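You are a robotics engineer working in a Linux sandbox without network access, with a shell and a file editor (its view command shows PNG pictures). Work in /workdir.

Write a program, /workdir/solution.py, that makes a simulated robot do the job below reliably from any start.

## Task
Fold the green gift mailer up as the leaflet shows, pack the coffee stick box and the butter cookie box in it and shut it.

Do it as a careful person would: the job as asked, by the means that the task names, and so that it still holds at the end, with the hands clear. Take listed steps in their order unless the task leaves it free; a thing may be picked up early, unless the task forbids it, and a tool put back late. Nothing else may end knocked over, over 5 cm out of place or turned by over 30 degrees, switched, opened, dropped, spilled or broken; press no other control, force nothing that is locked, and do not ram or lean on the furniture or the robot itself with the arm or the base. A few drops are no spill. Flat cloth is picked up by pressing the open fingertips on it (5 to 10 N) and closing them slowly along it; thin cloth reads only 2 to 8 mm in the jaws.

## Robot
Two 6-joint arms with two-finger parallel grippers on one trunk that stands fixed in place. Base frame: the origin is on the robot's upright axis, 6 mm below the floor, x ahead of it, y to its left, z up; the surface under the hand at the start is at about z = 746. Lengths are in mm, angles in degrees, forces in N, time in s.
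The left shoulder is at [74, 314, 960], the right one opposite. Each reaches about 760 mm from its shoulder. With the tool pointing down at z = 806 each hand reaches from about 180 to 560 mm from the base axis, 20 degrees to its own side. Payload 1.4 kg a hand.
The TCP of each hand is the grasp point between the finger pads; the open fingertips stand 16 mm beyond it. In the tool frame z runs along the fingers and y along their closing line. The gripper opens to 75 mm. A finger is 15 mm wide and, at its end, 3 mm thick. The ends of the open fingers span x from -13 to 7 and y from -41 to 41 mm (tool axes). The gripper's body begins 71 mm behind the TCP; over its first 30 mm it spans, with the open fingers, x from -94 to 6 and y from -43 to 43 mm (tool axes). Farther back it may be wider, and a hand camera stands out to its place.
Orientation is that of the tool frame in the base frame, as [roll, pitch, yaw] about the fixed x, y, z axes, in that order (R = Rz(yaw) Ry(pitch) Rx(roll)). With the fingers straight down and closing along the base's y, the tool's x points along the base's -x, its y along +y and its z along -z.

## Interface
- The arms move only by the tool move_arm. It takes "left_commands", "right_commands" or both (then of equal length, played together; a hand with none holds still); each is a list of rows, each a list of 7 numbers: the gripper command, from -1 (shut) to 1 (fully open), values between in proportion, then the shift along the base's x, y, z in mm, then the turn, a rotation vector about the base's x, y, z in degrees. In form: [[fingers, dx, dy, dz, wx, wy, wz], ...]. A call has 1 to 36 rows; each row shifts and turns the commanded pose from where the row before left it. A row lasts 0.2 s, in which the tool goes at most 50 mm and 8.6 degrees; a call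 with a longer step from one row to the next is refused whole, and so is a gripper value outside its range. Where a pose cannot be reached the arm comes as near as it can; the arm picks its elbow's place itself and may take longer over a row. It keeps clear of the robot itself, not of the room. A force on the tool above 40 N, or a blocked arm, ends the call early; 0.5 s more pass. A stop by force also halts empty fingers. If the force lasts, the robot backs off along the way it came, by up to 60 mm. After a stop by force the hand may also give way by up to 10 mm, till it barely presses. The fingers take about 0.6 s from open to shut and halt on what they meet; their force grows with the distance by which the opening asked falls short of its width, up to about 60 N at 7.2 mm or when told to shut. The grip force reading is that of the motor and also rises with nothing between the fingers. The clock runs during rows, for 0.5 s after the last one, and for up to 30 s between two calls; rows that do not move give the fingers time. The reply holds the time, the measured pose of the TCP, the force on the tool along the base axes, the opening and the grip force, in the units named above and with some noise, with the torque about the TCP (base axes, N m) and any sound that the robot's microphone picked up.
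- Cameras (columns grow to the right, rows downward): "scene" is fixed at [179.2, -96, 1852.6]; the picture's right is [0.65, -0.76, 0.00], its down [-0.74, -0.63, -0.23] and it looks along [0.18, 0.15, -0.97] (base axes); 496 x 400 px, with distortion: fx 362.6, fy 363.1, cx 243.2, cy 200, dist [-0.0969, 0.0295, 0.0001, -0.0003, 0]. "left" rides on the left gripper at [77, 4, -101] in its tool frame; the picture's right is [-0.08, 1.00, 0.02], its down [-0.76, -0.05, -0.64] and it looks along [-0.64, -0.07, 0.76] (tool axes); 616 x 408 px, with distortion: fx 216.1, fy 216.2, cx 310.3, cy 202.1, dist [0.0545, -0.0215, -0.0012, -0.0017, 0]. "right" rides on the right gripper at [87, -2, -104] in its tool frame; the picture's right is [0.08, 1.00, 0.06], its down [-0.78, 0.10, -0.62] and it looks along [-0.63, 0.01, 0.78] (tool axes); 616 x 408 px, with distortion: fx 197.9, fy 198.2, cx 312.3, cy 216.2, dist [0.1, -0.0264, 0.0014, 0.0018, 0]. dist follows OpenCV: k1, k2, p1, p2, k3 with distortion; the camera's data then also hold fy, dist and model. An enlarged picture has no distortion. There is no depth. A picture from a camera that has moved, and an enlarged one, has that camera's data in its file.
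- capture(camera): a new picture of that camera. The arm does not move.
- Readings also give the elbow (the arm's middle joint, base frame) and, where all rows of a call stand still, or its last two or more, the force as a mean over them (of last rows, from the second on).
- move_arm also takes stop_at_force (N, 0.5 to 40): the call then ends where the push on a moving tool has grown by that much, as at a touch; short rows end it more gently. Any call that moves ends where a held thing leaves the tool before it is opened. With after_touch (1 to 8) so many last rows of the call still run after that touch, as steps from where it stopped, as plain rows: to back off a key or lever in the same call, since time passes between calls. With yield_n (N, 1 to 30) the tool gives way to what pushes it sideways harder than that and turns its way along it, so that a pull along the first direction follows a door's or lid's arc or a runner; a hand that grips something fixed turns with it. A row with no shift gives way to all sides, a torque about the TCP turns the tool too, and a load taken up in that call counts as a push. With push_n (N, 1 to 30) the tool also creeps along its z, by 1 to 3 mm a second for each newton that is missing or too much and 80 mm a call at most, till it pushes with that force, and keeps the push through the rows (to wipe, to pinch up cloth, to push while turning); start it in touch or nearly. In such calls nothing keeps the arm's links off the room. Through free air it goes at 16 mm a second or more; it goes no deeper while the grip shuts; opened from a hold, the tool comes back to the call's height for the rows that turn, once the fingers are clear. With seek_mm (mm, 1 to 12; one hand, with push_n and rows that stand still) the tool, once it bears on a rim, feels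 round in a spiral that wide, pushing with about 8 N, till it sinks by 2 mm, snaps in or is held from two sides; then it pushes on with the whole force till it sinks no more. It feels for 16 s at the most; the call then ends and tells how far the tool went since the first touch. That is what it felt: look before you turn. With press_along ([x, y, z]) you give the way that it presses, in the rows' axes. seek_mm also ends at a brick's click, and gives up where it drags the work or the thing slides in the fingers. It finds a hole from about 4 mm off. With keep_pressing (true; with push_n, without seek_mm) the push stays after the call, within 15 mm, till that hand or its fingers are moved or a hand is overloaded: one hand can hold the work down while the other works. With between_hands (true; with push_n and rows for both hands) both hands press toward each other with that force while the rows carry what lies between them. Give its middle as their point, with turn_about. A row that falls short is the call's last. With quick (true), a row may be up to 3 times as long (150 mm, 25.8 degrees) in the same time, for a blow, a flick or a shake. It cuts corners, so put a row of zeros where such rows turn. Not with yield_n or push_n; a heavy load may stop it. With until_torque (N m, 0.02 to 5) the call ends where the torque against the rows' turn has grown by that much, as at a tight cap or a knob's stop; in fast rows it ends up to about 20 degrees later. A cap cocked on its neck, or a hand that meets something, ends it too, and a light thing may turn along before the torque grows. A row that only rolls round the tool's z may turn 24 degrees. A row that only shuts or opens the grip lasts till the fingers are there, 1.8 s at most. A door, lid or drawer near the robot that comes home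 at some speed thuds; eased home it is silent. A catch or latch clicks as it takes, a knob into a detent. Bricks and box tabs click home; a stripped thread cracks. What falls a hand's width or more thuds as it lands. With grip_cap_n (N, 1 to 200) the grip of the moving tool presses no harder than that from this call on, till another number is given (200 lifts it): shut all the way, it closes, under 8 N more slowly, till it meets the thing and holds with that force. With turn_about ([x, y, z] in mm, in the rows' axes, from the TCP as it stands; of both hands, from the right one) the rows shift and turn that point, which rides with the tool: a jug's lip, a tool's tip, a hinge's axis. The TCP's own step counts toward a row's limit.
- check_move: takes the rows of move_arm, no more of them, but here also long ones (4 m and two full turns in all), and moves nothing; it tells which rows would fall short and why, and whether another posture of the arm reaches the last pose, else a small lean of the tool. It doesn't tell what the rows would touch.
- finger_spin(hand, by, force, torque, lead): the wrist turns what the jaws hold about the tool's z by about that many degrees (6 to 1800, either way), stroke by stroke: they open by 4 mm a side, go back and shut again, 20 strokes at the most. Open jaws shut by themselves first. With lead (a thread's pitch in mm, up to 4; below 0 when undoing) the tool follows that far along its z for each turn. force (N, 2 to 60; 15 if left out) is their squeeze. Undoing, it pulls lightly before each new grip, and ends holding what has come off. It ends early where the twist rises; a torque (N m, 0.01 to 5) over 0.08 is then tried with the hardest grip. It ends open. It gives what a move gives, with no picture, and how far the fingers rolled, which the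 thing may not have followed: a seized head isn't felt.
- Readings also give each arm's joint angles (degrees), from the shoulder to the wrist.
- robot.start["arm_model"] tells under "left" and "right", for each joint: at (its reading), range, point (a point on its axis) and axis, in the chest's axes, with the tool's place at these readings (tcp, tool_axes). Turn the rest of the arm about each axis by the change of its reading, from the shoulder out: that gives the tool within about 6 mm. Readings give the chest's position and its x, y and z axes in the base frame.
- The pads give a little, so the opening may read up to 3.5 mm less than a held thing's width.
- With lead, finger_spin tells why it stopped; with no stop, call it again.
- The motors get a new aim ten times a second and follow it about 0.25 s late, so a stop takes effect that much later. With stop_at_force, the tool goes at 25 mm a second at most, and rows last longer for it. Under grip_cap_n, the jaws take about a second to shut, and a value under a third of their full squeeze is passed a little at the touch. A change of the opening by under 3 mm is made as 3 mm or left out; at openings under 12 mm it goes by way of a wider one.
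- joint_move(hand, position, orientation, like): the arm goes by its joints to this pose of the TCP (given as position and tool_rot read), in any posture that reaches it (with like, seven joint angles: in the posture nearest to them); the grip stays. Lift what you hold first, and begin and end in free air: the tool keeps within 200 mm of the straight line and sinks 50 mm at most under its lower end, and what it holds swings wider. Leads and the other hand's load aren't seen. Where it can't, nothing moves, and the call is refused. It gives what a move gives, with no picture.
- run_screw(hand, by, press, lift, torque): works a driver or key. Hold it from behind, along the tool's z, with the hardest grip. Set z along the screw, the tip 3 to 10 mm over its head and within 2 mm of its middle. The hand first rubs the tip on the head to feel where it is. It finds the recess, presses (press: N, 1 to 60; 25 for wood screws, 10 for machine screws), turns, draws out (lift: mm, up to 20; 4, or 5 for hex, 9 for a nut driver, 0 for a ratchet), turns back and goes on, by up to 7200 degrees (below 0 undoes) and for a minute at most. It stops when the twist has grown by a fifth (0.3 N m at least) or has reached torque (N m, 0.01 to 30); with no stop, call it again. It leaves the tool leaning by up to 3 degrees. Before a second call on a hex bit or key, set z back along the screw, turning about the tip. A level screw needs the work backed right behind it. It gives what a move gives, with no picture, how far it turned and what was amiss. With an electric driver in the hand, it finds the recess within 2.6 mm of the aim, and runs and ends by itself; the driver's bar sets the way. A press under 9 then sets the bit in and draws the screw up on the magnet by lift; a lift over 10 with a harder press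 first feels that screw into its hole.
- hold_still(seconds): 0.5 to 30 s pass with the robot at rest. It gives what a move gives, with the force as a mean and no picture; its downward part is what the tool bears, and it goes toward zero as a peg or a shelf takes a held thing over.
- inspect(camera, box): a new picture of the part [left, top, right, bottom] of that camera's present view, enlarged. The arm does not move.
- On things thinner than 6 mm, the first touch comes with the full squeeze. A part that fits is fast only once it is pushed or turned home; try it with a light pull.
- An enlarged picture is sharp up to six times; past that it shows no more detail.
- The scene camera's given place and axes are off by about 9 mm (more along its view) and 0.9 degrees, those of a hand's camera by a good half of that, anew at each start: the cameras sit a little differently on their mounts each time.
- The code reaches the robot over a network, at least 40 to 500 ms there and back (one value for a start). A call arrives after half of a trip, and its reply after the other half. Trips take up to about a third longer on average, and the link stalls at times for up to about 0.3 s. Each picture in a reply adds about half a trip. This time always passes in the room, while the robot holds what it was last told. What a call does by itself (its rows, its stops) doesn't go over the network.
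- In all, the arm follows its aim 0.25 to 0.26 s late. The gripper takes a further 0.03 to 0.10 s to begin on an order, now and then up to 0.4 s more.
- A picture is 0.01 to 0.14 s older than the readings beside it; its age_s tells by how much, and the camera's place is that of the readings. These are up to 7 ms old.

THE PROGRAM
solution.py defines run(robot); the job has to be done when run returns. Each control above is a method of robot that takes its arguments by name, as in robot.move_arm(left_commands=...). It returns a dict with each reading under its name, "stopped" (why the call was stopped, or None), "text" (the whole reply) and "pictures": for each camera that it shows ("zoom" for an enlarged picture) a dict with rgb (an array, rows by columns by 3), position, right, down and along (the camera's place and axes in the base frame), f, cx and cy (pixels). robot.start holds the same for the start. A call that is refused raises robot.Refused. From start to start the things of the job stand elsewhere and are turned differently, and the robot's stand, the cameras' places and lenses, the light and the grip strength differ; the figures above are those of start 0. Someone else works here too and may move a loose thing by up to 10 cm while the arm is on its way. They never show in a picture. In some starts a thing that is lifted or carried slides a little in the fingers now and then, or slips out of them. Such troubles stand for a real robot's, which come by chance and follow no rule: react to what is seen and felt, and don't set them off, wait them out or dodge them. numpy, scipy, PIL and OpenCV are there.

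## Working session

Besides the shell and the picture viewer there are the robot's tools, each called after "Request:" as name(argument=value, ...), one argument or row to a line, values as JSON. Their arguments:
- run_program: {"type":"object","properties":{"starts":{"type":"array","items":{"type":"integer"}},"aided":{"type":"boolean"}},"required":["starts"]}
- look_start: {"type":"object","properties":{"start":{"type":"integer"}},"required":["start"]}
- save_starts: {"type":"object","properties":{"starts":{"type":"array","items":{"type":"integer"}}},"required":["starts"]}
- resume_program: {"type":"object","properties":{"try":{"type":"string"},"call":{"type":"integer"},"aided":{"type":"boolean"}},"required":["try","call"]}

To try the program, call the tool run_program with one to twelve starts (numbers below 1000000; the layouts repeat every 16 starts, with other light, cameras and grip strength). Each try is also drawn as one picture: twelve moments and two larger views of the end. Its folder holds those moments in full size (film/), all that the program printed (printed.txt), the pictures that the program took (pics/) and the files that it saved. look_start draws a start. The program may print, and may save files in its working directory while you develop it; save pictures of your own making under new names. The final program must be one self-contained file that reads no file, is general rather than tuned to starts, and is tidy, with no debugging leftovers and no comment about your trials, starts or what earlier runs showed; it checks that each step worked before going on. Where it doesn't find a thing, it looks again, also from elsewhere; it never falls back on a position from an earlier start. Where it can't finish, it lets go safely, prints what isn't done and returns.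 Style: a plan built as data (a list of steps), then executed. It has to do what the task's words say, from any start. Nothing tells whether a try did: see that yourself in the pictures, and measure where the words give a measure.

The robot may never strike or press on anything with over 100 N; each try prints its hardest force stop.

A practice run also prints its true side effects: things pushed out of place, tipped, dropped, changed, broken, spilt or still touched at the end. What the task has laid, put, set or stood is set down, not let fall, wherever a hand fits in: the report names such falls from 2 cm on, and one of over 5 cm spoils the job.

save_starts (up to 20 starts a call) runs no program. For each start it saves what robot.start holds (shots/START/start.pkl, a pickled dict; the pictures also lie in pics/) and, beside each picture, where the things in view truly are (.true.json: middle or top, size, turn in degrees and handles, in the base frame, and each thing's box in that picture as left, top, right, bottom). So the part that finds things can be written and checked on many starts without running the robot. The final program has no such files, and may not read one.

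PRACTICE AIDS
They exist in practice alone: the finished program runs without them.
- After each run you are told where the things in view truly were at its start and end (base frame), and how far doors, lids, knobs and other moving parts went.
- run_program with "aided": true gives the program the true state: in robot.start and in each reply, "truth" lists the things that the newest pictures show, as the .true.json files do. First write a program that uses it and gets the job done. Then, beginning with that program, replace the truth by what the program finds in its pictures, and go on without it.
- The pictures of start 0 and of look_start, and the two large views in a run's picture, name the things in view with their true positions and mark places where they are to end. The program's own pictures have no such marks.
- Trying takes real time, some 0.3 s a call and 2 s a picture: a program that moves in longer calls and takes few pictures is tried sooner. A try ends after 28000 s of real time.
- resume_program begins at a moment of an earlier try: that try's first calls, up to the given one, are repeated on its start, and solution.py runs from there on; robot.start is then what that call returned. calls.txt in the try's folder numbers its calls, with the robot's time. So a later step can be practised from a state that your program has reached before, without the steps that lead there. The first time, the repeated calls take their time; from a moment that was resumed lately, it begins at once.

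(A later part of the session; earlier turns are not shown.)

```bash
cd /workdir && cat dev/fold.py
```

```text
# ---------------------------------------------------------------- handling the mailer

CORNER = vec(6, 0, 16)
PRESS, HOLD, DRAG = 15.0, 18.0, 10.0
UPRIGHT_LID = 240
DOUBLE_WALL = {"outer": 90.0, "top": 82.0, "inner": 98.0, "front ear": 90.0, "back ear": 90.0}


def attitude(camera, lean=0.0, toward=X, tilt=0.0):
    """Tool axes: fingers down, the hand's top leaning toward its camera and then tilted toward another side."""
    return turn(cross(Z, toward) * tilt) @ turn(cross(Z, camera) * lean) @ axes(-Z, camera)


def finger(R, toward, gap):
    """The end of the finger that stands on the given side, in the tool frame."""
    return CORNER + np.sign(R[:, 1] @ toward) * (gap / 2 + 1.1) * Y


def springs_to(angle):
    """Where a crease comes to rest once it has been folded so far."""
    return 0.56 * (angle - 8)


class Hinge:
    """Polar places about a crease: `out` points along the panel at no angle, `up` the way that it folds."""

    def __init__(self, origin, out, up):
        self.origin, self.out, self.up = np.asarray(origin, float), out, up

    def along(self, angle):
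        return cos(angle) * self.out + sin(angle) * self.up

    def ahead(self, angle):
        return self.along(angle + 90)

    def point(self, angle, radius, behind=HALF):
        return self.origin + radius * self.along(angle) - behind * self.ahead(angle)


class Hands:
    """What the hands can do with the mailer. Places and forces are given in the mailer's frame."""

    def __init__(self, robot):
        self.body, self.place = Body(robot), pose(p=BEFORE)
        self.angles, self.unsure = dict.fromkeys(CREASES, 0.0), {}
        self.holding, self.pinched = {}, {}

    def at(self, point, R, gap=None, force=(0, 0, 0), tip=CORNER):
        T = self.place @ pose(R, np.asarray(point, float) - R @ tip)
        return Station(T, gap, self.place[:3, :3] @ np.asarray(force, float), tip)

    def tip(self, side, tip=CORNER):
        return apply(inv(self.place) @ self.body.arms[side].tool, tip)

    def hinge(self, name, x=0.0, y=0.0):
        """The crease of a panel as it now lies, at the place along it that the flat blank has at x or y."""
        panel = PANELS[name]
        T = frames(np.eye(4), self.angles)[panel.parent]
        return Hinge(apply(T, panel.pivot + (x, y, 0)), T[:3, :3] @ cross(Z, panel.axis), T[:3, 2])

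    def move(self, side, stations, speed=20.0, **options):
        self.body.move(speed, **options, **{side: stations})

    def reach(self, side, station, height):
        """Takes a free hand over the given height to a station."""
        self.body.travel(self.place[2, 3] + height, **{side: station})
        self.body.settle(side)

    def aside(self, *sides, height=100, shift=(0, 0, 0)):
        """Takes hands to where they look at the mailer from its sides."""
        self.body.travel(self.place[2, 3] + height, **{
            side: self.at((vec(-25, 215, 120) + shift) * (1, sign(side), 1), attitude(-X, 8, sign(side) * Y, 33), 0) for side in sides})

    def look(self):
        """Measures where the mailer lies, and the creases that may have changed, with all cameras that are free."""
        free = [side for side in SIDES if side not in self.holding and side not in self.pinched]
        for shift in ((0, 0, 0), (-30, 50, 50), (20, 90, 20)):
            if free:
                self.aside(*free, shift=shift)
            outline = corners_of(frames(self.place, self.angles))
            views = [self.body.view(camera, None if any(shift) else outline).find_card(self.place[:3, 3])
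                     for camera in ("scene", *free)]
            for far in (False, True):
                sighting = Sighting(views, self.place, self.angles)
                share = sighting.measure(self.unsure, far)
                judge(self, sighting, share)  # dev
                if share > 0.42:
                    self.place, self.angles, self.unsure = sighting.place, sighting.angles, {}
                    return
        raise Trouble("the mailer cannot be made out")

    def hold(self, side, point, height, R=None):
        """Presses the mailer onto the table, the hand tilted out of the other one's way."""
        point, R = vec(*point, HALF)[:3], attitude(-X, 0, sign(side) * Y, 36) if R is None else R
        self.reach(side, self.at(point + 7 * Z, R, 0, tip=TIP), height)
        self.holding[side] = self.at(point - 2 * Z, R, 0, -HOLD * Z, TIP)
        self.move(side, [self.at(point - 2 * Z, R, tip=TIP), self.holding[side]], 5)

    def push(self, side, station, speed):
        """Moves a hand that pushes on the mailer. If the other one holds it down, that one leans against the push."""
        held = self.holding.get(other(side))
        brace = {other(side): [Station(held.T, None, held.push[:3] - vec(0.6, 0.6, 0) * station.push[:3])]} if held else {}
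        self.body.move(speed, **{side: [station]}, **brace)

    def let_go(self, *sides, gap=None, rise=30):
        """Ends the hands' push, opens them and draws them back along their fingers."""
        tools = {side: self.body.arms[side].tool for side in sides}
        for side in sides:
            self.holding.pop(side, None)
            self.pinched.pop(side, None)
        self.body.move(**{side: [Station(T)] for side, T in tools.items()})
        self.body.move(12, **{side: [Station(T, gap), Station(T @ pose(p=-Z * rise))] for side, T in tools.items()})

    def follow(self, side, path, speed=9.0, more=0.5):
        """Pushes along a path of (point, axes, opening, tip, way, expected force), harder where the hand lags."""
        arm = self.body.arms[side]
        for point, R, gap, tip, way, force, *besides in path:
            for _ in range(3):
                self.push(side, self.at(point, R, gap, max(force + more, 0) * way + sum(besides), tip), speed)
                push = self.place[:3, :3] @ way
                lag = (point - self.tip(side, tip)) @ way
                say('  fol', point, self.tip(side, tip) - point, force + more, arm.opening)
                more = float(np.clip(more + 0.7 * lag / (push @ arm.compliance() @ push), -3, 4))
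                if lag < 6 or more == 4:
                    break
        return more

    def pinch(self, side, panel, grip, height, approach=45):
        """Takes a panel by its faces. `grip` is the tool's pose on the flat blank."""
        T = frames(self.place, self.angles)[panel] @ grip
        self.reach(side, Station(T @ pose(p=-approach * Z), 30), height)
        self.move(side, [Station(T, 30)], 15)
        self.body.settle(side)
        self.move(side, [Station(T, 0)] * 3, squeeze=60)
        self.body.wait(0.5)
        self.pinched[side] = (panel, grip)
        say('   pinched', self.body.arms[side].opening)
        if not 0.8 < self.body.arms[side].opening < 6:
            raise Trouble(f"the {side} hand missed the {panel}")

    def pinching(self, side, angles, press=0.0, on=(0, 0)):
        """The station of a pinching hand for these angles, as it presses a point of the floor onto the table."""
        panel, grip = self.pinched[side]
        T = frames(self.place, angles)[panel] @ grip
        return Station(T, 0, -press * Z, apply(inv(T) @ self.place, (*on, 0)))

    def bend(self, side, goals, press, on):
        """Takes the pinched panel along as creases turn to their goals."""
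        count = max(math.ceil(sum(abs(goal - self.angles[name]) for name, goal in goals.items()) / 6), 1)
        path = [self.pinching(side, {n: a + (goals.get(n, a) - a) * k / count for n, a in self.angles.items()}, press, on)
                for k in range(count + 1)]
        self.move(side, path[:1])
        self.body.play({side: path[1:]}, 36)
        self.angles.update(goals)

    def slide(self, way):
        """Presses on the flat blank with both hands and takes it along a list of poses."""
        def spot(side, place):
            return apply(place, (25, sign(side) * 122, HALF))

        def station(side, place, rise, force=(0, 0, 0)):
            R = attitude(sign(side) * Y, 15)
            return Station(pose(R, spot(side, place) + rise * Z - R @ CORNER), 0, force, CORNER)

        self.body.travel(self.place[2, 3] + 70, **{side: station(side, self.place, 10) for side in SIDES})
        self.body.settle(*SIDES, within=2)
        self.holding = {side: station(side, self.place, -2, -DRAG * Z) for side in SIDES}
        self.body.move(5, **{side: [station(side, self.place, -2), self.holding[side]] for side in SIDES})
        more = {side: np.zeros(3) for side in SIDES}
        for place in way[1:] + way[-1:] * 4:
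            stations = {}
            for side in SIDES:
                lag = (spot(side, place) - apply(self.body.arms[side].tool, CORNER)) * (1, 1, 0)
                pull = 0.4 * DRAG * lag / max(np.linalg.norm(lag), 10)
                stations[side] = [station(side, place, -2, pull + more[side] - DRAG * Z)]
            self.body.move(16, **stations)
            lags = {side: (spot(side, place) - apply(self.body.arms[side].tool, CORNER)) * (1, 1, 0) for side in SIDES}
            more = {side: np.clip(more[side] + 0.07 * lags[side], -3, 3) for side in SIDES}
            say('  slide', *lags.values(), *more.values())
            if place is way[-1] and max(np.linalg.norm(lag) for lag in lags.values()) < 4:
                break
        self.place = way[-1]
        self.let_go(*SIDES)

    def pry(self, side, hinge, length, rest, camera, lean, tilt, height):
        """Lifts a panel with one hand: one finger presses beside the crease, the other takes the cut edge along."""
        span = length * cos(rest) + HALF * sin(rest)
        gap = min(WIDE, span + 20)
        heel = hinge.origin + (span + 3.4 - gap) * hinge.out + HALF * Z

        def station(angle, rise, press=0.0, share=0.0, asked=gap, width=gap):
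            R = attitude(camera, lean, -hinge.out, angle)
            tip = finger(R, -hinge.out, width)
            return Station(self.at(heel + rise * Z, R, tip=tip).T, asked, -press * Z, tip * vec(1, 1 - 2 * share, 1))

        self.reach(side, station(-4.5, 8), height)
        self.move(side, [station(-4.5, 0), station(-3.5, -1, PRESS, 0.25)], 4)
        self.move(side, [station(-3.5, -1, PRESS, 0.15, span - 6, gap - 5)] * 2, squeeze=10)
        self.body.wait(0.5)
        say('  caught', self.body.arms[side].opening - span)
        self.body.play({side: [station(a, -1, PRESS, -0.1, span - 6, gap - 5 - a / 10) for a in np.linspace(1, tilt, 9)]}, 36)
        say('  tilted', self.body.arms[side].opening - span)
        self.move(side, [station(tilt, -1, 5), station(tilt, 0), station(tilt - 10, 15)])

    def fold_over(self, side, hinge, length, rest, camera, lean, tilt, most, wait, height):
        """Gets the shut fingers behind a raised edge and folds its panel nearly flat, so that it springs back upright."""
        R = attitude(camera, lean, hinge.out, tilt)
        tip = finger(R, -hinge.out, 2.2)

        def place(angle, back=0.0):
            point = hinge.point(angle, length) + back * hinge.out - 15 * hinge.along(max(angle, 79.5 - tilt))
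            return vec(*point[:2], max(point[2], 2))

        self.reach(side, self.at(place(rest, 9 + 15 * sin(10 + tilt)), R, 0, tip=tip), height)
        self.follow(side, [(place(a), R, 0, tip, hinge.ahead(a), most * (a - rest) / (165 - rest))
                           for a in np.linspace(rest, 165, 11)])
        self.push(side, self.at(place(170), R, force=-(most + 2) * Z, tip=tip), 9)
        self.body.wait(wait)
        peek(self, 'over', side)  # dev
        self.move(side, [self.at(place(165), R, tip=tip)])
        self.move(side, [self.at(place(a), R, tip=tip) for a in (145, 125, 105, 85, 70)], 12)
        self.let_go(side, rise=45)
        self.aside(side)
        self.let_go(other(side), rise=45)

    def roll_front_ear(self, side):
        """Rolls the hand with a pinched front ear, so far that the ear springs back to a right angle."""
        s, ear = sign(side), f"{side} front ear"
        wall, arm, on = self.angles["front"], self.body.arms[side], (-50, s * 55)

        def possible(grip, angle):
            return arm.reaches(frames(self.place, {"front": 84, ear: angle})[ear] @ grip)

        grips = [tip_at((-54 - 28, s * (85 + 38), 0), X, way * Y) for way in (-s, s)]
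        grip = grips[0] if possible(grips[0], self.angles[ear]) else grips[1]
        most = max(angle for angle in range(42, 163, 4) if possible(grip, angle))
        self.pinch(side, ear, grip, 80)
        self.bend(side, {"front": 80}, 8, on)
        self.bend(side, {ear: most}, 8, on)
        self.body.wait(3)
        self.bend(side, {ear: 0.58 * most}, 8, on)
        self.bend(side, {"front": min(wall, 88)}, 4, on)
        self.let_go(side, gap=30, rise=55)

    def raise_back(self, last):
        """Raises the back wall hand over hand by its standing ears. The hand `last` is left holding it."""
        for side, lean, goal in ((last, 5, 27), (other(last), 7, 60), (last, 11, 87)):
            s, ear, lean = sign(side), f"{side} back ear", lean - self.angles["back"]
            if self.angles["back"] < goal - 5:
                self.pinch(side, ear, tip_at((54 + 28, s * (85 + 30), 0), vec(sin(lean), -s * cos(lean), 0), -X, (-3, 0, 5)), 90)
                self.bend(side, {ear: 90}, 6, (45, s * 70))
                if other(side) in self.pinched:
                    self.let_go(other(side), gap=30, rise=60)
                self.bend(side, {"back": goal}, 8, (45, s * 70))
                self.unsure = {"back": (goal - 15, goal + 8), "lid": (-3, 9)}
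                self.look()
                self.pinched[side] = (ear, inv(frames(self.place, self.angles)[ear]) @ self.body.arms[side].aim)

    def curl(self, side):
        """Curls a side flap up and over the ears with one finger. The other hand rocks the mailer to let it in."""
        s = sign(side)
        outer = Hinge((-15, s * 88, 0), s * Y, Z)

        def step(wall, curl, tilt, gap, overlap=17):
            whole = wall + curl
            crease = outer.point(wall, 63.2, 0) + 6.9 * outer.along(wall + curl / 2)
            point = crease + 60 * outer.along(whole) - 2.5 * outer.ahead(whole) - overlap * outer.along(max(whole, 79.5 - tilt))
            R = attitude(-X, 24, s * Y, tilt)
            return vec(*point[:2], max(point[2], 2)), R, gap, finger(R, -s * Y, gap), outer.ahead(min(whole, 180)), whole / 80

        holder, on = other(side), (20, -s * 50)
        level = self.pinching(holder, self.angles)
        self.move(holder, [level, Station(about(apply(self.place, (0, -s * 89.5, -HALF)), self.place[:3, 0], s * 6.5) @ level.T)], 10)
        point, R, _, tip = step(7, 8, 40, 0)[:4]
        self.reach(side, self.at(point + 25 * s * Y, R, 0, tip=tip), 90)
        more = self.follow(side, [step(7, 8, 40, 0)])
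        peek(self, 'rocked', side)  # dev
        self.move(holder, [level, self.pinching(holder, self.angles, 10, on)], 10)
        path = [step(7 + 73 * k, 8 + 67 * k, 40, np.interp(k, (0.3, 0.6), (0, 74)), 17 + 5 * min(3 * k, 1))
                for k in np.linspace(0.1, 1, 8)]
        path += [step(*row) for row in ((85, 80, 40, 66, 21), (90, 80, 35, 51, 20), (90, 92, 25, 50, 19), (90, 105, 15, 49, 18),
                                        (90, 120, 5, 46, 17), (90, 135, 0, 40, 16), (90, 150, 0, 32, 15))]
        self.follow(side, path, 12, more)
        peek(self, 'curled', side)  # dev

    def seat(self, side):
        """Squeezes the double wall, and lets the fingers slide down it till both its tabs have clicked into their slots."""
        s, arm = sign(side), self.body.arms[side]

        def pinch(width, tilt, squeeze, press):
            R = attitude(-X, 21, s * Y, tilt)
            self.move(side, [self.at((-10, s * 90.6, 18), R, 0, -press * Z, finger(R, s * Y, width))] * 2, 6, squeeze=squeeze)
            say('  seat', width, tilt, squeeze, press, arm.opening, self.tip(side))

        self.body.clicks = 0
        for tilt in (4, 8, 10, 10):
            pinch(20, tilt, 60, 2)
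            if arm.opening < 11:
                break
        if not 6 < arm.opening < 13:
            raise Trouble(f"the {side} side wall did not roll over")
        for squeeze, press in ((60, 2), (15, 8), (15, 16), (11, 18), (20, 20)):
            if self.body.clicks < 2:
                pinch(10, 0, squeeze, press)
        pinch(10, 0, 60, 4)
        self.angles.update({f"{side} {name}": angle for name, angle in DOUBLE_WALL.items()}, front=90.0, back=90.0)
        self.pinched[side] = ("floor", inv(self.place) @ arm.aim)
        return self.body.clicks >= 2

    def hold_tuck(self, side):
        s = sign(side)
        self.pinch(side, "tuck", tip_at((248, s * 25, 0), (-cos(40), -s * sin(40), 0), s * Y), UPRIGHT_LID, 55)
        self.bend(side, {}, 6, (50, s * 10))

    def swing_wing(self, side, most):
        """Swings a wing of the upright lid round with one finger, pinches it toward the lid and lets it spring back."""
        s, wing = sign(side), self.hinge(f"{side} wing", x=170)
        R, rest = attitude(-s * Y, -45), self.angles[f"{side} wing"]

        def step(angle):
            gap = float(np.interp(angle, (120, 145), (50, 31)))
            return wing.point(angle, 37, 2.5), R, gap, finger(R, -X, gap), wing.ahead(angle), min((angle - rest) / 12, 2.6)

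        point, _, gap, tip = step(rest - 22)[:4]
        self.reach(side, self.at((point[0], s * 155, point[2]), R, gap, tip=tip), 110)
        self.move(side, [self.at(point, R, tip=tip)])
        self.follow(side, [step(angle) for angle in spaced(rest, 145, 20)], 12)
        gap = 3 + 37 * sin(most)
        self.move(side, [self.at(wing.point(180, 37 * -cos(most), -2.6), R, gap, tip=finger(R, X, gap))] * 3, 8, squeeze=60)
        self.body.wait(1)
        self.move(side, [self.at(step(angle)[0], R, 50, tip=tip) for angle in (120, 90, 60)]
                  + [self.at((25, s * 155, point[2]), R, tip=tip)], 15)

    def roll_tuck(self, side):
        """Rolls the hand with the pinched tuck flap as far as the wrist goes."""
        arm = self.body.arms[side]
        most = max(a for a in range(50, 100, 2) if arm.reaches(self.pinching(side, {**self.angles, "tuck": a}).T))
        self.bend(side, {"tuck": most}, 0, (54, 0))
        self.body.wait(3)
        self.bend(side, {"tuck": springs_to(most)}, 0, (54, 0))
        self.let_go(side, gap=30, rise=55)

    def draw_lid(self, side):
        """One finger draws the lid down by its tuck flap and steers that in, while the other comes to press the lid home."""
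        s, rest = sign(side), vec(self.angles["lid"], self.angles["tuck"])

        def spot(panel, x, lid, tuck):
            return apply(frames(np.eye(4), {**self.angles, "lid": lid, "tuck": tuck})[panel], (x, s * 15, -2.5))

        def draw(lid, tuck):
            R, point = attitude(s * Y, 40), spot("tuck", 256, lid, tuck)
            ways = np.degrees([spot("tuck", 256, lid + 1, tuck) - point, spot("tuck", 256, lid, tuck + 1) - point])
            moments = (260, 190) * np.clip(((lid, tuck) - rest) / 35, 0, 1)
            return point, R, 50, np.linalg.pinv(ways) @ moments, finger(R, -X, 50)

        def press(lid, tilt, gap, tucking):
            R = attitude(s * Y, 40, -X, tilt)
            return spot("lid", 172, lid, 0), R, gap, finger(R, X, gap), vec(-cos(lid), 0, -sin(lid)), 4, tucking * X

        self.reach(side, self.at(*draw(rest[0], rest[1] - 15)), UPRIGHT_LID - 15)
        more = np.zeros(3)
        for row in (rest, rest + (11, 4), rest + (22, 8), (33, rest[1] + 15), (37, 68), (40, 82), (43, 96), (47, 108), (51, 115)):
            point, R, gap, force, tip = draw(*row)
            for _ in range(3):
                self.push(side, self.at(point, R, gap, force + more, tip), 12)
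                lag = (point - self.tip(side, tip)) * (1, 0, 1)
                say('  draw', vec(*row), -lag, force, more)
                more = np.clip(more + lag * (0.1, 0, 0.2), -3, 3)
                if np.linalg.norm(lag) < 5:
                    break
        more = self.follow(side, [press(lid, lid - 50, 50, 5.5) for lid in (54, 58, 62, 66)], 12)
        peek(self, 'tucked', side)  # dev
        self.follow(side, [press(*row) for row in ((70, 12, 56, 2), (75, 2, 62, 0), (81, -6, 68, 0), (87, -10, 72, 0),
                                                   (92, -10, 72, 0))], 12, more)
        self.let_go(side, rise=40)
```

```bash
cd /workdir && cat dev/devtools.py && echo ------- && cat dev/dry.py && echo ------- && cat dev/steps.py && echo ---- && cat dev/off.py && cat last.sh && cat dev/e9.py
```

```text
import pickle, time, base64, zlib, traceback
np.set_printoptions(precision=1,suppress=True,linewidth=200)
_OUT=None; DEV={'truth':{},'n':0,'log':[],'t0':time.time()}
def say(*a):
    global _OUT
    if _OUT is None: _OUT=open('out.txt','w')
    print(f"[{DEV['n']}]",*[round(x,2) if isinstance(x,float) else x for x in a],file=_OUT,flush=True)
STD=('position','tool_rot','contact_force','ft_torque','opening','gripper_force','joint angles','elbow','mean force','axes','z of','time','text','pictures','stopped','truth','taken','enlarged')
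class Spy:
    def __init__(s,robot): s._r=robot; s.start=robot.start; s.Refused=robot.Refused
    def __getattr__(s,n):
        f=getattr(s._r,n)
        def g(**k):
            r=f(**k); DEV['n']+=1
            if n not in('inspect','capture'):
                ex={k:v for k,v in r.items() if not k.endswith(STD)}
                if r['stopped'] or ex: say('NOTE',r['stopped'],ex)
            else:
                DEV['last']={t['name'].replace('green gift mailer','').strip():t for t in r.get('truth') or []}
                DEV['truth'].update(DEV['last']); DEV['pic']=list(r['pictures'].values())[0]
            return r
        return g
SHORT={'front wall':'front','back wall':'back','tuck flap':'tuck','lid':'lid'}
for _s in SIDES: SHORT.update({f'{_s} outer wall':f'{_s} outer',f'{_s} wall top':f'{_s} top',f'{_s} inner wall':f'{_s} inner',f'{_s} lid wing':f'{_s} wing',f'{_s} front ear':f'{_s} front ear',f'{_s} back ear':f'{_s} back ear'})
def brief(A): return ' '.join(f"{n.replace('left ','L').replace('right ','R').replace('front ear','fe').replace('back ear','be')}={A[n]:.0f}" for n in CREASES if n in A)
def true_angles(T): return {SHORT[n]:t['now'] for n,t in T.items() if n in SHORT}
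def snap(body,place,tag,cams=('scene',),at=(20,0,30),half=190):
    DEV['truth']={}; vs=[]
    for c in cams:
        v=body.scene_view(apply(place,vec(*at)+half*0.75*np.array([(1,0,0),(-1,0,0),(0,1,0),(0,-1,0),(0,0,.8)]))) if c=='scene' else body.hand_view(c)
        cv2.imwrite(f"s_{DEV['n']:04d}_{tag}_{c[0]}.png",(255*(v.rgb/255)**0.7).astype('uint8')[...,::-1]); vs.append((c,DEV['pic'],v.place,np.packbits(v.blocked)))
    T=DEV['truth']; m=T.get('',{})
    say('SNAP',tag,m.get('centre'),m.get('yaw'),m.get('tilt'),brief(true_angles(T)))
    DEV['log'].append(dict(tag=tag,views=vs,truth=T,place=place,n=DEV['n']))
def where(body,place,side):
    a=body.arms[side]; B=inv(place)
    say('  ',side,'tip',apply(B@a.tool,TIP),'aim',apply(B@a.aim,TIP),'F',B[:3,:3]@a.force,'open',a.opening,'q',a.q.round().astype(int))
def checkpoint(name,body,**more):
    r=body.robot; body.robot=None
    keep=(body.scene.rgb,body.scene.smooth); body.scene.rgb=body.scene.rgb*0; body.scene.smooth=None
    pics={k:{**p,'rgb':p['rgb']*0} for k,p in r.start['pictures'].items()}
    open(f'ck_{name}.pkl','wb').write(zlib.compress(pickle.dumps(plain(dict(body=body,pics=pics,**more)))))
    body.robot=r; body.scene.rgb,body.scene.smooth=keep
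    say('CHECKPOINT',name,'call',DEV['n'],'time',body.reply['time'],'real',round(time.time()-DEV['t0']))
def plain(o):
    if isinstance(o,dict): return {k:plain(v) for k,v in o.items()}
    if type(o).__name__ in globals() and hasattr(o,'__dict__'): return {'__c':type(o).__name__,**plain(o.__dict__)}
    return o
def unplain(o):
    if isinstance(o,dict):
        d={k:unplain(v) for k,v in o.items() if k!='__c'}
        if '__c' in o:
            x=object.__new__(globals()[o['__c']]); x.__dict__.update(d); return x
        return d
    return o
def restore(robot):
    d=unplain(pickle.loads(zlib.decompress(base64.b64decode(CK))))
    d['body'].robot=robot
    for a in d['body'].arms.values():
        if 'station' not in a.__dict__: a.station=Station(a.__dict__['aim'],a.__dict__['gap']); a.chain=Chain(ARM0,a.side) if 'ARM0' in globals() else a.chain
    if 'left_position' in robot.start: d['body'].take(robot.start)
    robot.start={**robot.start,'pictures':d['pics']}
    return d
def run(robot):
    try: main(Spy(robot))
    except Exception: say(traceback.format_exc())
    say('END real',round(time.time()-DEV['t0']))
    pickle.dump(DEV['log'],open('log.pkl','wb'))
def refit(body,place):
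    v=body.scene_view(apply(place, np.vstack([panel.outline for panel in PANELS.values()]))); g=v.place
    fit_camera(v, frames(place, {}), [60, 60, .01, 0.01, 0.01, 4])
    return g@inv(v.place)@place

def true_place(T):
    m=T['']; P=pose(turn(Z*(m['yaw']+90)),m['centre'])
    A,B=[vec(0,0),vec(4,0)*0],[m['centre'][:2]]*2
    pl=frames(np.eye(4),true_angles(T))
    for n,t in T.items():
        if n in SHORT and all(a in true_angles(T) for a in ancestors(SHORT[n])) and ('outer' in n or n in('front wall','back wall') or 'top' in n or 'inner' in n):
            A.append(apply(pl[SHORT[n]],PANELS[SHORT[n]].pivot)[:2]); B.append(t['pivot'][:2])
    A,B=np.array(A),np.array(B)
    if len(A)>3:
        a,b=A-A.mean(0),B-B.mean(0); h=math.degrees(math.atan2((a[:,0]*b[:,1]-a[:,1]*b[:,0]).sum(),(a*b).sum()))
        R=turn(Z*h); P=pose(R,(*(B.mean(0)-R[:2,:2]@A.mean(0)),m['centre'][2]))
    return P
def peek(job,tag,cams=("scene",),half=200,at=(20,0,30),update=True,set=None):
    snap(job.body,job.place,tag,cams,at,half); T=DEV['truth']
    if '' in T and update:
        P=true_place(T)
        if not hasattr(job,'corr'): job.corr=job.place@inv(P)
        P=job.corr@P; P[2,3]=job.place[2,3]; job.place=P
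    job.angles.update(true_angles(T)); DEV['log'][-1].update(place=job.place,angles=dict(job.angles))
def resume(robot):
    d=restore(robot)
    if 'job' not in d:
        job=Job(d['body'],d['place']); peek(job,'start'); return job
    job=d['job']; job.body=d['body']; job.__dict__.setdefault('holding',{}); job.__dict__.setdefault('pinched',{}); job.angles={**dict.fromkeys(CREASES,0.),**job.angles}; return job
def keep(job,name):
    b=job.body; job.body=None; checkpoint(name,b,job=job); job.body=b
-------
# offline run of manoeuvres with perfect arms; prints the least clearances of each
exec(open('/workdir/dev/off.py').read())
from scipy.spatial import ConvexHull, cKDTree
def surf(P,d=9):
    H=ConvexHull(P,qhull_options='QJ'); out=[]
    for a,b,c in P[H.simplices]:
        n=int(max(np.linalg.norm(a-b),np.linalg.norm(a-c),np.linalg.norm(c-b))/d)+1
        out+=[a+(b-a)*i/n+(c-a)*j/n for i in range(n+1) for j in range(n+1-i)]
    out=np.array(out); _,i=np.unique(np.round(out/4),axis=0,return_index=True); return np.vstack([P,out[i]])
def blk(xs,ys,zs): return np.array([(x,y,z) for x in xs for y in ys for z in zs],float)
_C={}
def cloud(g):
    g=int(round(g/3)*3)
    if g not in _C:
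        hp=hand_pieces(g); cyl=np.array([(-44+30*cos(a),30*sin(a),z) for a in range(0,360,30) for z in(-86,-265)])
        parts=[('rail',hp[0]),('motor',cyl),('cam',blk((72,99),(-14,14),(-120,-90))),('stalk',blk((-15,85),(-6,6),(-124,-112)))]+[('fing',p) for p in hp[2:]]
        S=[surf(p) for _,p in parts]; _C[g]=(np.vstack(S),np.concatenate([[n]*len(s) for (n,_),s in zip(parts,S)]))
    return _C[g]
MIN={}
def tube(a,b,r):
    d=unit(b-a); u=unit(cross(d,(.1,.2,1))); w=cross(d,u); n=int(np.linalg.norm(b-a)/12)+2
    return [a+(b-a)*k+r*(cos(t)*u+sin(t)*w) for k in np.linspace(0,1,n) for t in range(0,360,30)]
def armcloud(a,T,q):
    P,N=cloud(a.opening); _,p,D=a.chain.forward(q); o=sign(a.side)*D[4]; w=p[4]-o*((p[4]-p[3])@o)
    E=np.array(tube(w,w+86*o,31)+tube(p[3]-D[3]*35,p[3]+D[3]*35,35)+tube(p[2],p[3],35))
    return np.vstack([apply(T,P),E]),np.r_[N,['wrist']*len(E)],np.r_[P[:,2]<-12,[True]*len(E)]
def low(k,v,info=''):
    if k not in MIN or v<MIN[k][0]: MIN[k]=(v,info)
def panel_dist(P,name,T):
    p=apply(inv(T),P); pn=PANELS[name]
    return np.hypot(np.maximum((p@pn.outward.T-pn.limit).max(1),0),np.maximum(np.abs(p[:,2])-1.5,0))
import inspect as _i
def caller():
    return '/'.join([f.function for f in _i.stack(0)[2:7] if f.function not in('move','play','swing','dry','<module>','<lambda>')][:2])
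def fake_play(self,paths,most=None,**o):
    who=caller()
    for k in range(max(map(len,paths.values()))):
        for side,path in paths.items():
            a=self.arms[side]; a.station=path[min(k,len(path)-1)]
            a.sent,a.q=a.order_for(a.station,a.q); a.reading=a.chain.forward(a.q)[0]; a.opening=a.station.gap
            miss=np.linalg.norm(twist_between(a.reading,a.aim)); tag=f'{side[0]}:{who}'
            qs=a.chain.solve(a.sent,a.q)[0]; m=np.minimum(np.minimum(a.q,qs)-a.chain.low,a.chain.high-np.maximum(a.q,qs))
            low('joint',m.min()-miss,f'{tag} j{m.argmin()}'); low('elbow',a.q[2],tag)
            W,N,up=armcloud(a,a.reading,a.q); C=armcloud(a,a.sent,qs)[0]; low('far',JOB.place[0,3]+290-(W[:,0]-0.3*(W[:,2]-750)).max(),tag)
            for Q in (W,C): low('base',np.maximum(Q[:,0]-170,Q[:,2]-860).min(),tag)
            b=self.arms[other(side)]; Wb=armcloud(b,b.reading,b.q)[0]; Cb=apply(b.sent@inv(b.reading),Wb)
            if np.linalg.norm(a.reading[:3,3]-b.reading[:3,3])<400:
                low('hands',cKDTree(Wb).query(W)[0].min(),tag); low('cmd',cKDTree(Cb).query(C)[0].min(),tag)
            i=W[up,2].argmin(); low('table',W[up,2][i]-JOB.place[2,3],f'{tag} {N[up][i]}')
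            F=frames(JOB.place,JOB.angles)
            for n in CREASES:
                if any(JOB.angles.get(x,0)>3 for x in ancestors(n)):
                    moving=any(x in SKIP for x in ancestors(n))
                    if moving and not who.startswith('reach'): continue
                    d=panel_dist(W,n,F[n]); low('own' if moving else 'card',d.min(),f'{tag} {N[d.argmin()]}-{n}')
Body.play=fake_play; Body.wait=lambda s,t:None
def say(*a): pass
def peek(job,*a,set=None,**k): job.angles.update(set or {})
def keep(*a): pass
def start(x,y=0,h=0,z=745,angles={}):
    global JOB
    class R: start=layout(0)[0]
    JOB=Job(Body(R),pose(turn(Z*h),(x,y,z))); JOB.angles.update(angles); return JOB
LIM=dict(far=10,joint=4,elbow=35,base=8,hands=15,cmd=15,table=10,card=8,own=3)
SKIP=()
def dry(name,f,skip=(),all=False):
    global SKIP
    SKIP=skip; MIN.clear(); f()
    print(f'{JOB.place[0,3]:.0f} {name}:','; '.join(f'{k} {v:.0f} ({i})' for k,(v,i) in MIN.items() if all or v<LIM[k]))
-------
FRONT=Hinge((-54,-28,0),-X,Z)
def s_front_pry(job):
    job.aside('left')
    for k in range(3):
        if job.angles['front']>20: break
        job.pry('right',FRONT,62.6,job.angles['front'],-Y,25,35,45); peek(job,'pried',set={'front':job.angles['front']+13})
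def s_front(job):
    job.aside('right')
    job.hold('left',(28,-20),40)
    job.fold_over('right',FRONT,62.6,job.angles['front'],-Y,35,10,7,1,60); job.let_go('right',rise=40); job.aside('right'); job.let_go('left'); job.aside('left')
    peek(job,'front',('scene','right'),set={'front':90})
def s_fear(job,side):
    n=f'{side} front ear'
    for k in range(3):
        if job.angles[n]>75: break
        assert job.angles['front']>70
        job.fold_front_ear(side); peek(job,'fear',('scene',side))
    job.aside(side)
def s_bear(job,side):
    s=sign(side); n=f'{side} back ear'; ear=Hinge((76,s*85,0),s*Y,Z)
    for k in range(3):
        if job.angles[n]>12: break
        job.pry(side,ear,49.3,job.angles[n],-X,15,42,80); peek(job,'pried',(side,'scene'),set={n:20})
    job.aside(side)
    job.hold(other(side),(40,-25*s),80,attitude(-s*Y,30))
    job.fold_over(side,ear,49.3,job.angles[n],-X,12,20,3.5,3,80)
    job.let_go(side,rise=50); job.aside(side); job.let_go(other(side),rise=50); job.aside(other(side))
    peek(job,'bear',(side,'scene'),set={n:100})
def s_back(job,side):
    job.lift_back(side,5,45,92)
    peek(job,'lifted',update=False)
    job.bend(side,{'back':0.56*job.angles['back']-6},6,(45,sign(side)*70))
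    job.let_go(side,30,50); peek(job,'back')
def s_side_pry(job,side):
    s=sign(side)
    job.pry(side,Hinge((0,s*151.2,0),s*Y,Z),67,0,-X,20,45,80); peek(job,'pried',(side,'scene'),set={f'{side} top':9,f'{side} inner':9})
    job.aside(side)
def s_wing(job,side):
    most=169; n=f'{side} wing'
    for k in range(2):
        job.fold_wing(side,most); peek(job,'wing',('scene',side),set={n:92})
        if job.angles[n]>85: break
        most=min(most+(91-job.angles[n])/.6,175)
def s_wings(job):
    job.hold_tuck('right'); s_wing(job,'left'); job.aside('left'); job.let_go('right',30,55); job.aside('right',240)
    job.hold_tuck('left'); s_wing(job,'right'); job.aside('right')
    job.hold('right',(-10,-85,65.3),90)
    job.fold_tuck('left'); peek(job,'flaps',('scene','left','right'))
def s_shut(job):
    job.shut_lid('left')
    job.let_go('left',None,40); peek(job,'released',('scene','left','right'))
----
import sys,json,pickle
exec(''.join(open(f'/workdir/dev/{m}.py').read() for m in open('/workdir/dev/ORDER').read().split()))
np.set_printoptions(precision=1,suppress=True,linewidth=200)
say=print
def layout(n):
    st=pickle.load(open(f'/workdir/shots/{n}/start.pkl','rb')); T={}
    for c in ('scene','left','right'):
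        d=json.load(open(f'/workdir/shots/{n}/pics/000_{c}.true.json'))
        for t in (d if isinstance(d,list) else d.get('things',d)): T[t['name'].replace('green gift mailer','').strip()]=t
    m=T.get('')
    return st,(pose(turn(Z*(m['yaw']+90)),m['centre']) if m else None),T
#!/bin/bash
# last.sh [ncol scale glob] : print out.txt of the newest run and montage its snaps
cd /workdir; d=$(ls -d runs/* | tail -1); echo $d $(date +%T) $(tail -1 $d/calls.txt); cat $d/out.txt | sed -E 's/ [A-Za-z]+=-?0\b//g; s/ (front|back|[LR](fe|be|outer))=(88|89|90)\b//g; s/ [LR](top=81|inner=9[89])//g; s/  +/ /g; s/\[ /[/g' | cut -c1-230
[ -n "$1" ] && python3 mont.py pics/m.png $1 $2 $(ls $d/s_*${3}*.png)
def main(robot):
    job=resume(robot); body=job.body
    job.let_go('right',rise=80)
    job.let_go('left')
    a=body.arms['left']; R=attitude(bearing(95),30)
    for name,d in (('-x',-X),('+y',Y),('-z',-Z*2)):
        job.hold('left',(45,-20),R,20)
        try:
            for f in range(3,12):
                body.move(5,left=[job.at((45,-20,-0.5),R,force=-15*Z+f*d)])
                qs=a.chain.solve(a.sent,a.q)[0]
                say(name,f,twist_between(a.reading,a.sent),'dq',qs-a.q,'tip',job.tip('left'),'F',inv(job.place)[:3,:3]@a.force)
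        except Trouble as e: say('stop')
        job.let_go('left',rise=15)
```

```bash
cd /workdir && grep -n "def pack" -A45 bak/dev_045/fold.py; cat /tmp/l4.py
```

```text
325:    def pack(self, side, box, size, level):
326-        """Lays a box into the middle of the tray, with its underside at the given level."""
327-        arm, s = self.body.arms[side], sign(side)
328-        options = [(box @ grip, self.place @ pose(turn(Y * -14) @ turn(Z * yaw), (9, 0, level + 5 + size[2] / 2)) @ grip)
329-                   for lean in (10, 20, 0, 30, 40) for way in (1, -1) for yaw in (90, -90)
330-                   for R in [attitude(way * X, lean)] for grip in [pose(R, (6 - size[2] / 2) * Z - R @ CORNER)]]
331-        take, put = next((a, b) for a, b in options if all(arm.reaches(pose(p=Z * z) @ T, 6) for T in (a, b) for z in (0, 80)))
332-        gap = size[1] + 22
333-        self.reach(side, Station(take, gap), 80)
334-        self.move(side, [Station(take, 0)] * 3, squeeze=12)
335-        self.body.wait(0.5)
336-        say('box', arm.opening, size)
337-        self.reach(side, Station(pose(p=self.place[:3, :3] @ (-16, s * 200, 80 - level)) @ put), 60)
338-        self.move(side, [Station(pose(p=self.place[:3, :3] @ (-16, 0, 80 - level)) @ put)], 30)
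339-        self.reach(side, Station(pose(p=6 * Z) @ put), 85)
340-        self.move(side, [Station(put, None, -2 * Z)], 4)
341-        peek(self, 'put', (side, 'scene'), update=False)
342-        self.move(side, [Station(put, size[1] + 10), Station(put), Station(pose(p=self.place[:3, :3] @ (-16, 0, 80 - level)) @ put),
343-                         Station(pose(p=self.place[:3, :3] @ (-16, s * 230, 80 - level)) @ put)])
exec(open('/workdir/dev/off.py').read())
ims=[]
for m in map(int,sys.argv[1:]):
    st,_,_=layout(m); _,P0,T=layout(m%16)
    class R: start=st
    b=Body(R); v=b.cameras['scene']
    for a in b.arms.values(): v.block(a.pieces(),5)
    P,sc=spot_blank(v); sh,_=fit_to_blank(v,P)
    cs=[Carton('coffee stick box',(125,46,19),brown),Carton('butter cookie box',(115,44,19),yellow)]
    def say(*a): pass
    out=[]
    for c in cs:
        if c.find([v],P[2,3]-1.5):
            t=T[c.name]; Q=P0@inv(P)@c.place; out.append((Q[:2,3]-t['centre'][:2],round((heading(Q)-t['yaw']+90)%180-90)))
        else: out.append(None)
    tb=Table([v],P,[c for c in cs if c.place is not None]); G=tb.work_place(P)
    print(m,round(sc,2),round(sh,2),twist_between(P0,P)[[0,1,5]],*out,G[:2,3],round(heading(G)),round(tb.crowding(G)),round(max(tb.crowding(w) for w in tb.way(P,G))))
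    im,val=v.from_above(v.rgb,P[2,3]-1.5,LOW,HIGH,3); im=(255*(im/255)**0.7).astype('uint8').copy()
    im[cv2.morphologyEx((tb.room>0).astype('uint8'),cv2.MORPH_GRADIENT,np.ones((2,2)))>0]=(0,0,255)
    for pn in PANELS.values(): cv2.polylines(im,[np.round(tb.cells(apply(G,pn.outline))).astype(np.int32)],True,(255,0,0),1)
    im=np.ascontiguousarray(im[280:50:-1,460:60:-1,::-1]); cv2.putText(im,str(m),(5,20),0,0.7,(0,255,255),2); ims.append(im)
cv2.imwrite('pics/m.png',np.vstack([np.hstack(ims[i:i+4]) for i in range(0,len(ims),4)]))
```

```bash
cd /workdir && time python3 /tmp/l4.py 0 1 2 3 4 5 6 7 8 9 10 11 12 13 14 15
```

```text
0 0.92 0.8 [-8.6  3.3  0. ] (array([-3.2, -3.3]), 2) (array([2.6, 0.7]), 2) [412.   0.] 1 2 8
1 0.82 0.83 [ 13.4 -18.8   0. ] (array([-1.4, -3.2]), 0) None [426.  98.] 13 115 186
2 0.75 0.82 [-19.5   5.5  -1. ] None (array([1.8, 0.9]), 0) [352. -10.] -1 0 35
3 0.88 0.8 [24.8 -7.6 -3. ] None (array([1.4, 2.4]), 2) [412.   0.] 1 3 31
4 0.86 0.83 [-13.4 -23.    0. ] (array([-4.6, -2.5]), 1) None [360.  78.] 13 0 31
5 0.88 0.75 [-1.5 11.5 -1. ] None (array([-1.3,  0. ]), 0) [376. -28.] 0 2 30
6 0.54 0.9 [  0.4 -10.2   1. ] None (array([-2.3,  3.5]), -1) [396.  38.] 8 0 32
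7 0.94 0.84 [ 5.4  0.3 -1. ] (array([-7.9, -1.1]), 0) (array([0.3, 1.4]), 1) [438.  32.] 0 6 6
8 0.65 0.83 [-4.4  2.   0. ] (array([-0.6, -1. ]), 0) (array([-4.6,  0.7]), -1) [420.  92.] 2 6 11
9 0.66 0.77 [-4.8  4.7 -2. ] (array([-2.1, -0.7]), 0) None [408. -60.] 4 0 57
10 0.82 0.84 [-10.6  -6.7  -1. ] None (array([ 1.1, -0.6]), 3) [376. -36.] -13 0 93
11 0.89 0.82 [ -7.  -13.2  -1. ] (array([-5.1, -2.7]), 4) (array([3.2, 3. ]), 0) [424.  10.] 3 6 6
12 0.61 0.78 [ 26.1 -14.7   1. ] None (array([1. , 0.3]), 1) [410. 132.] -4 7 67
13 0.62 0.84 [ -4.5 -20.5   1. ] None (array([-2.2,  0.3]), -1) [420. -12.] 0 1 2
14 0.88 0.81 [1.5 1.5 0. ] (array([-1.5, -0.8]), 0) (array([-2.3,  1.5]), 4) [400.   8.] 1 0 0
15 0.74 0.79 [-6.6 10.2 -1. ] (array([ 411., -124.]), -76) (array([-0.8,  2.1]), 0) [348. -12.] 6 0 32
real	0m7.253s
user	0m7.112s
sys	0m0.331s
```

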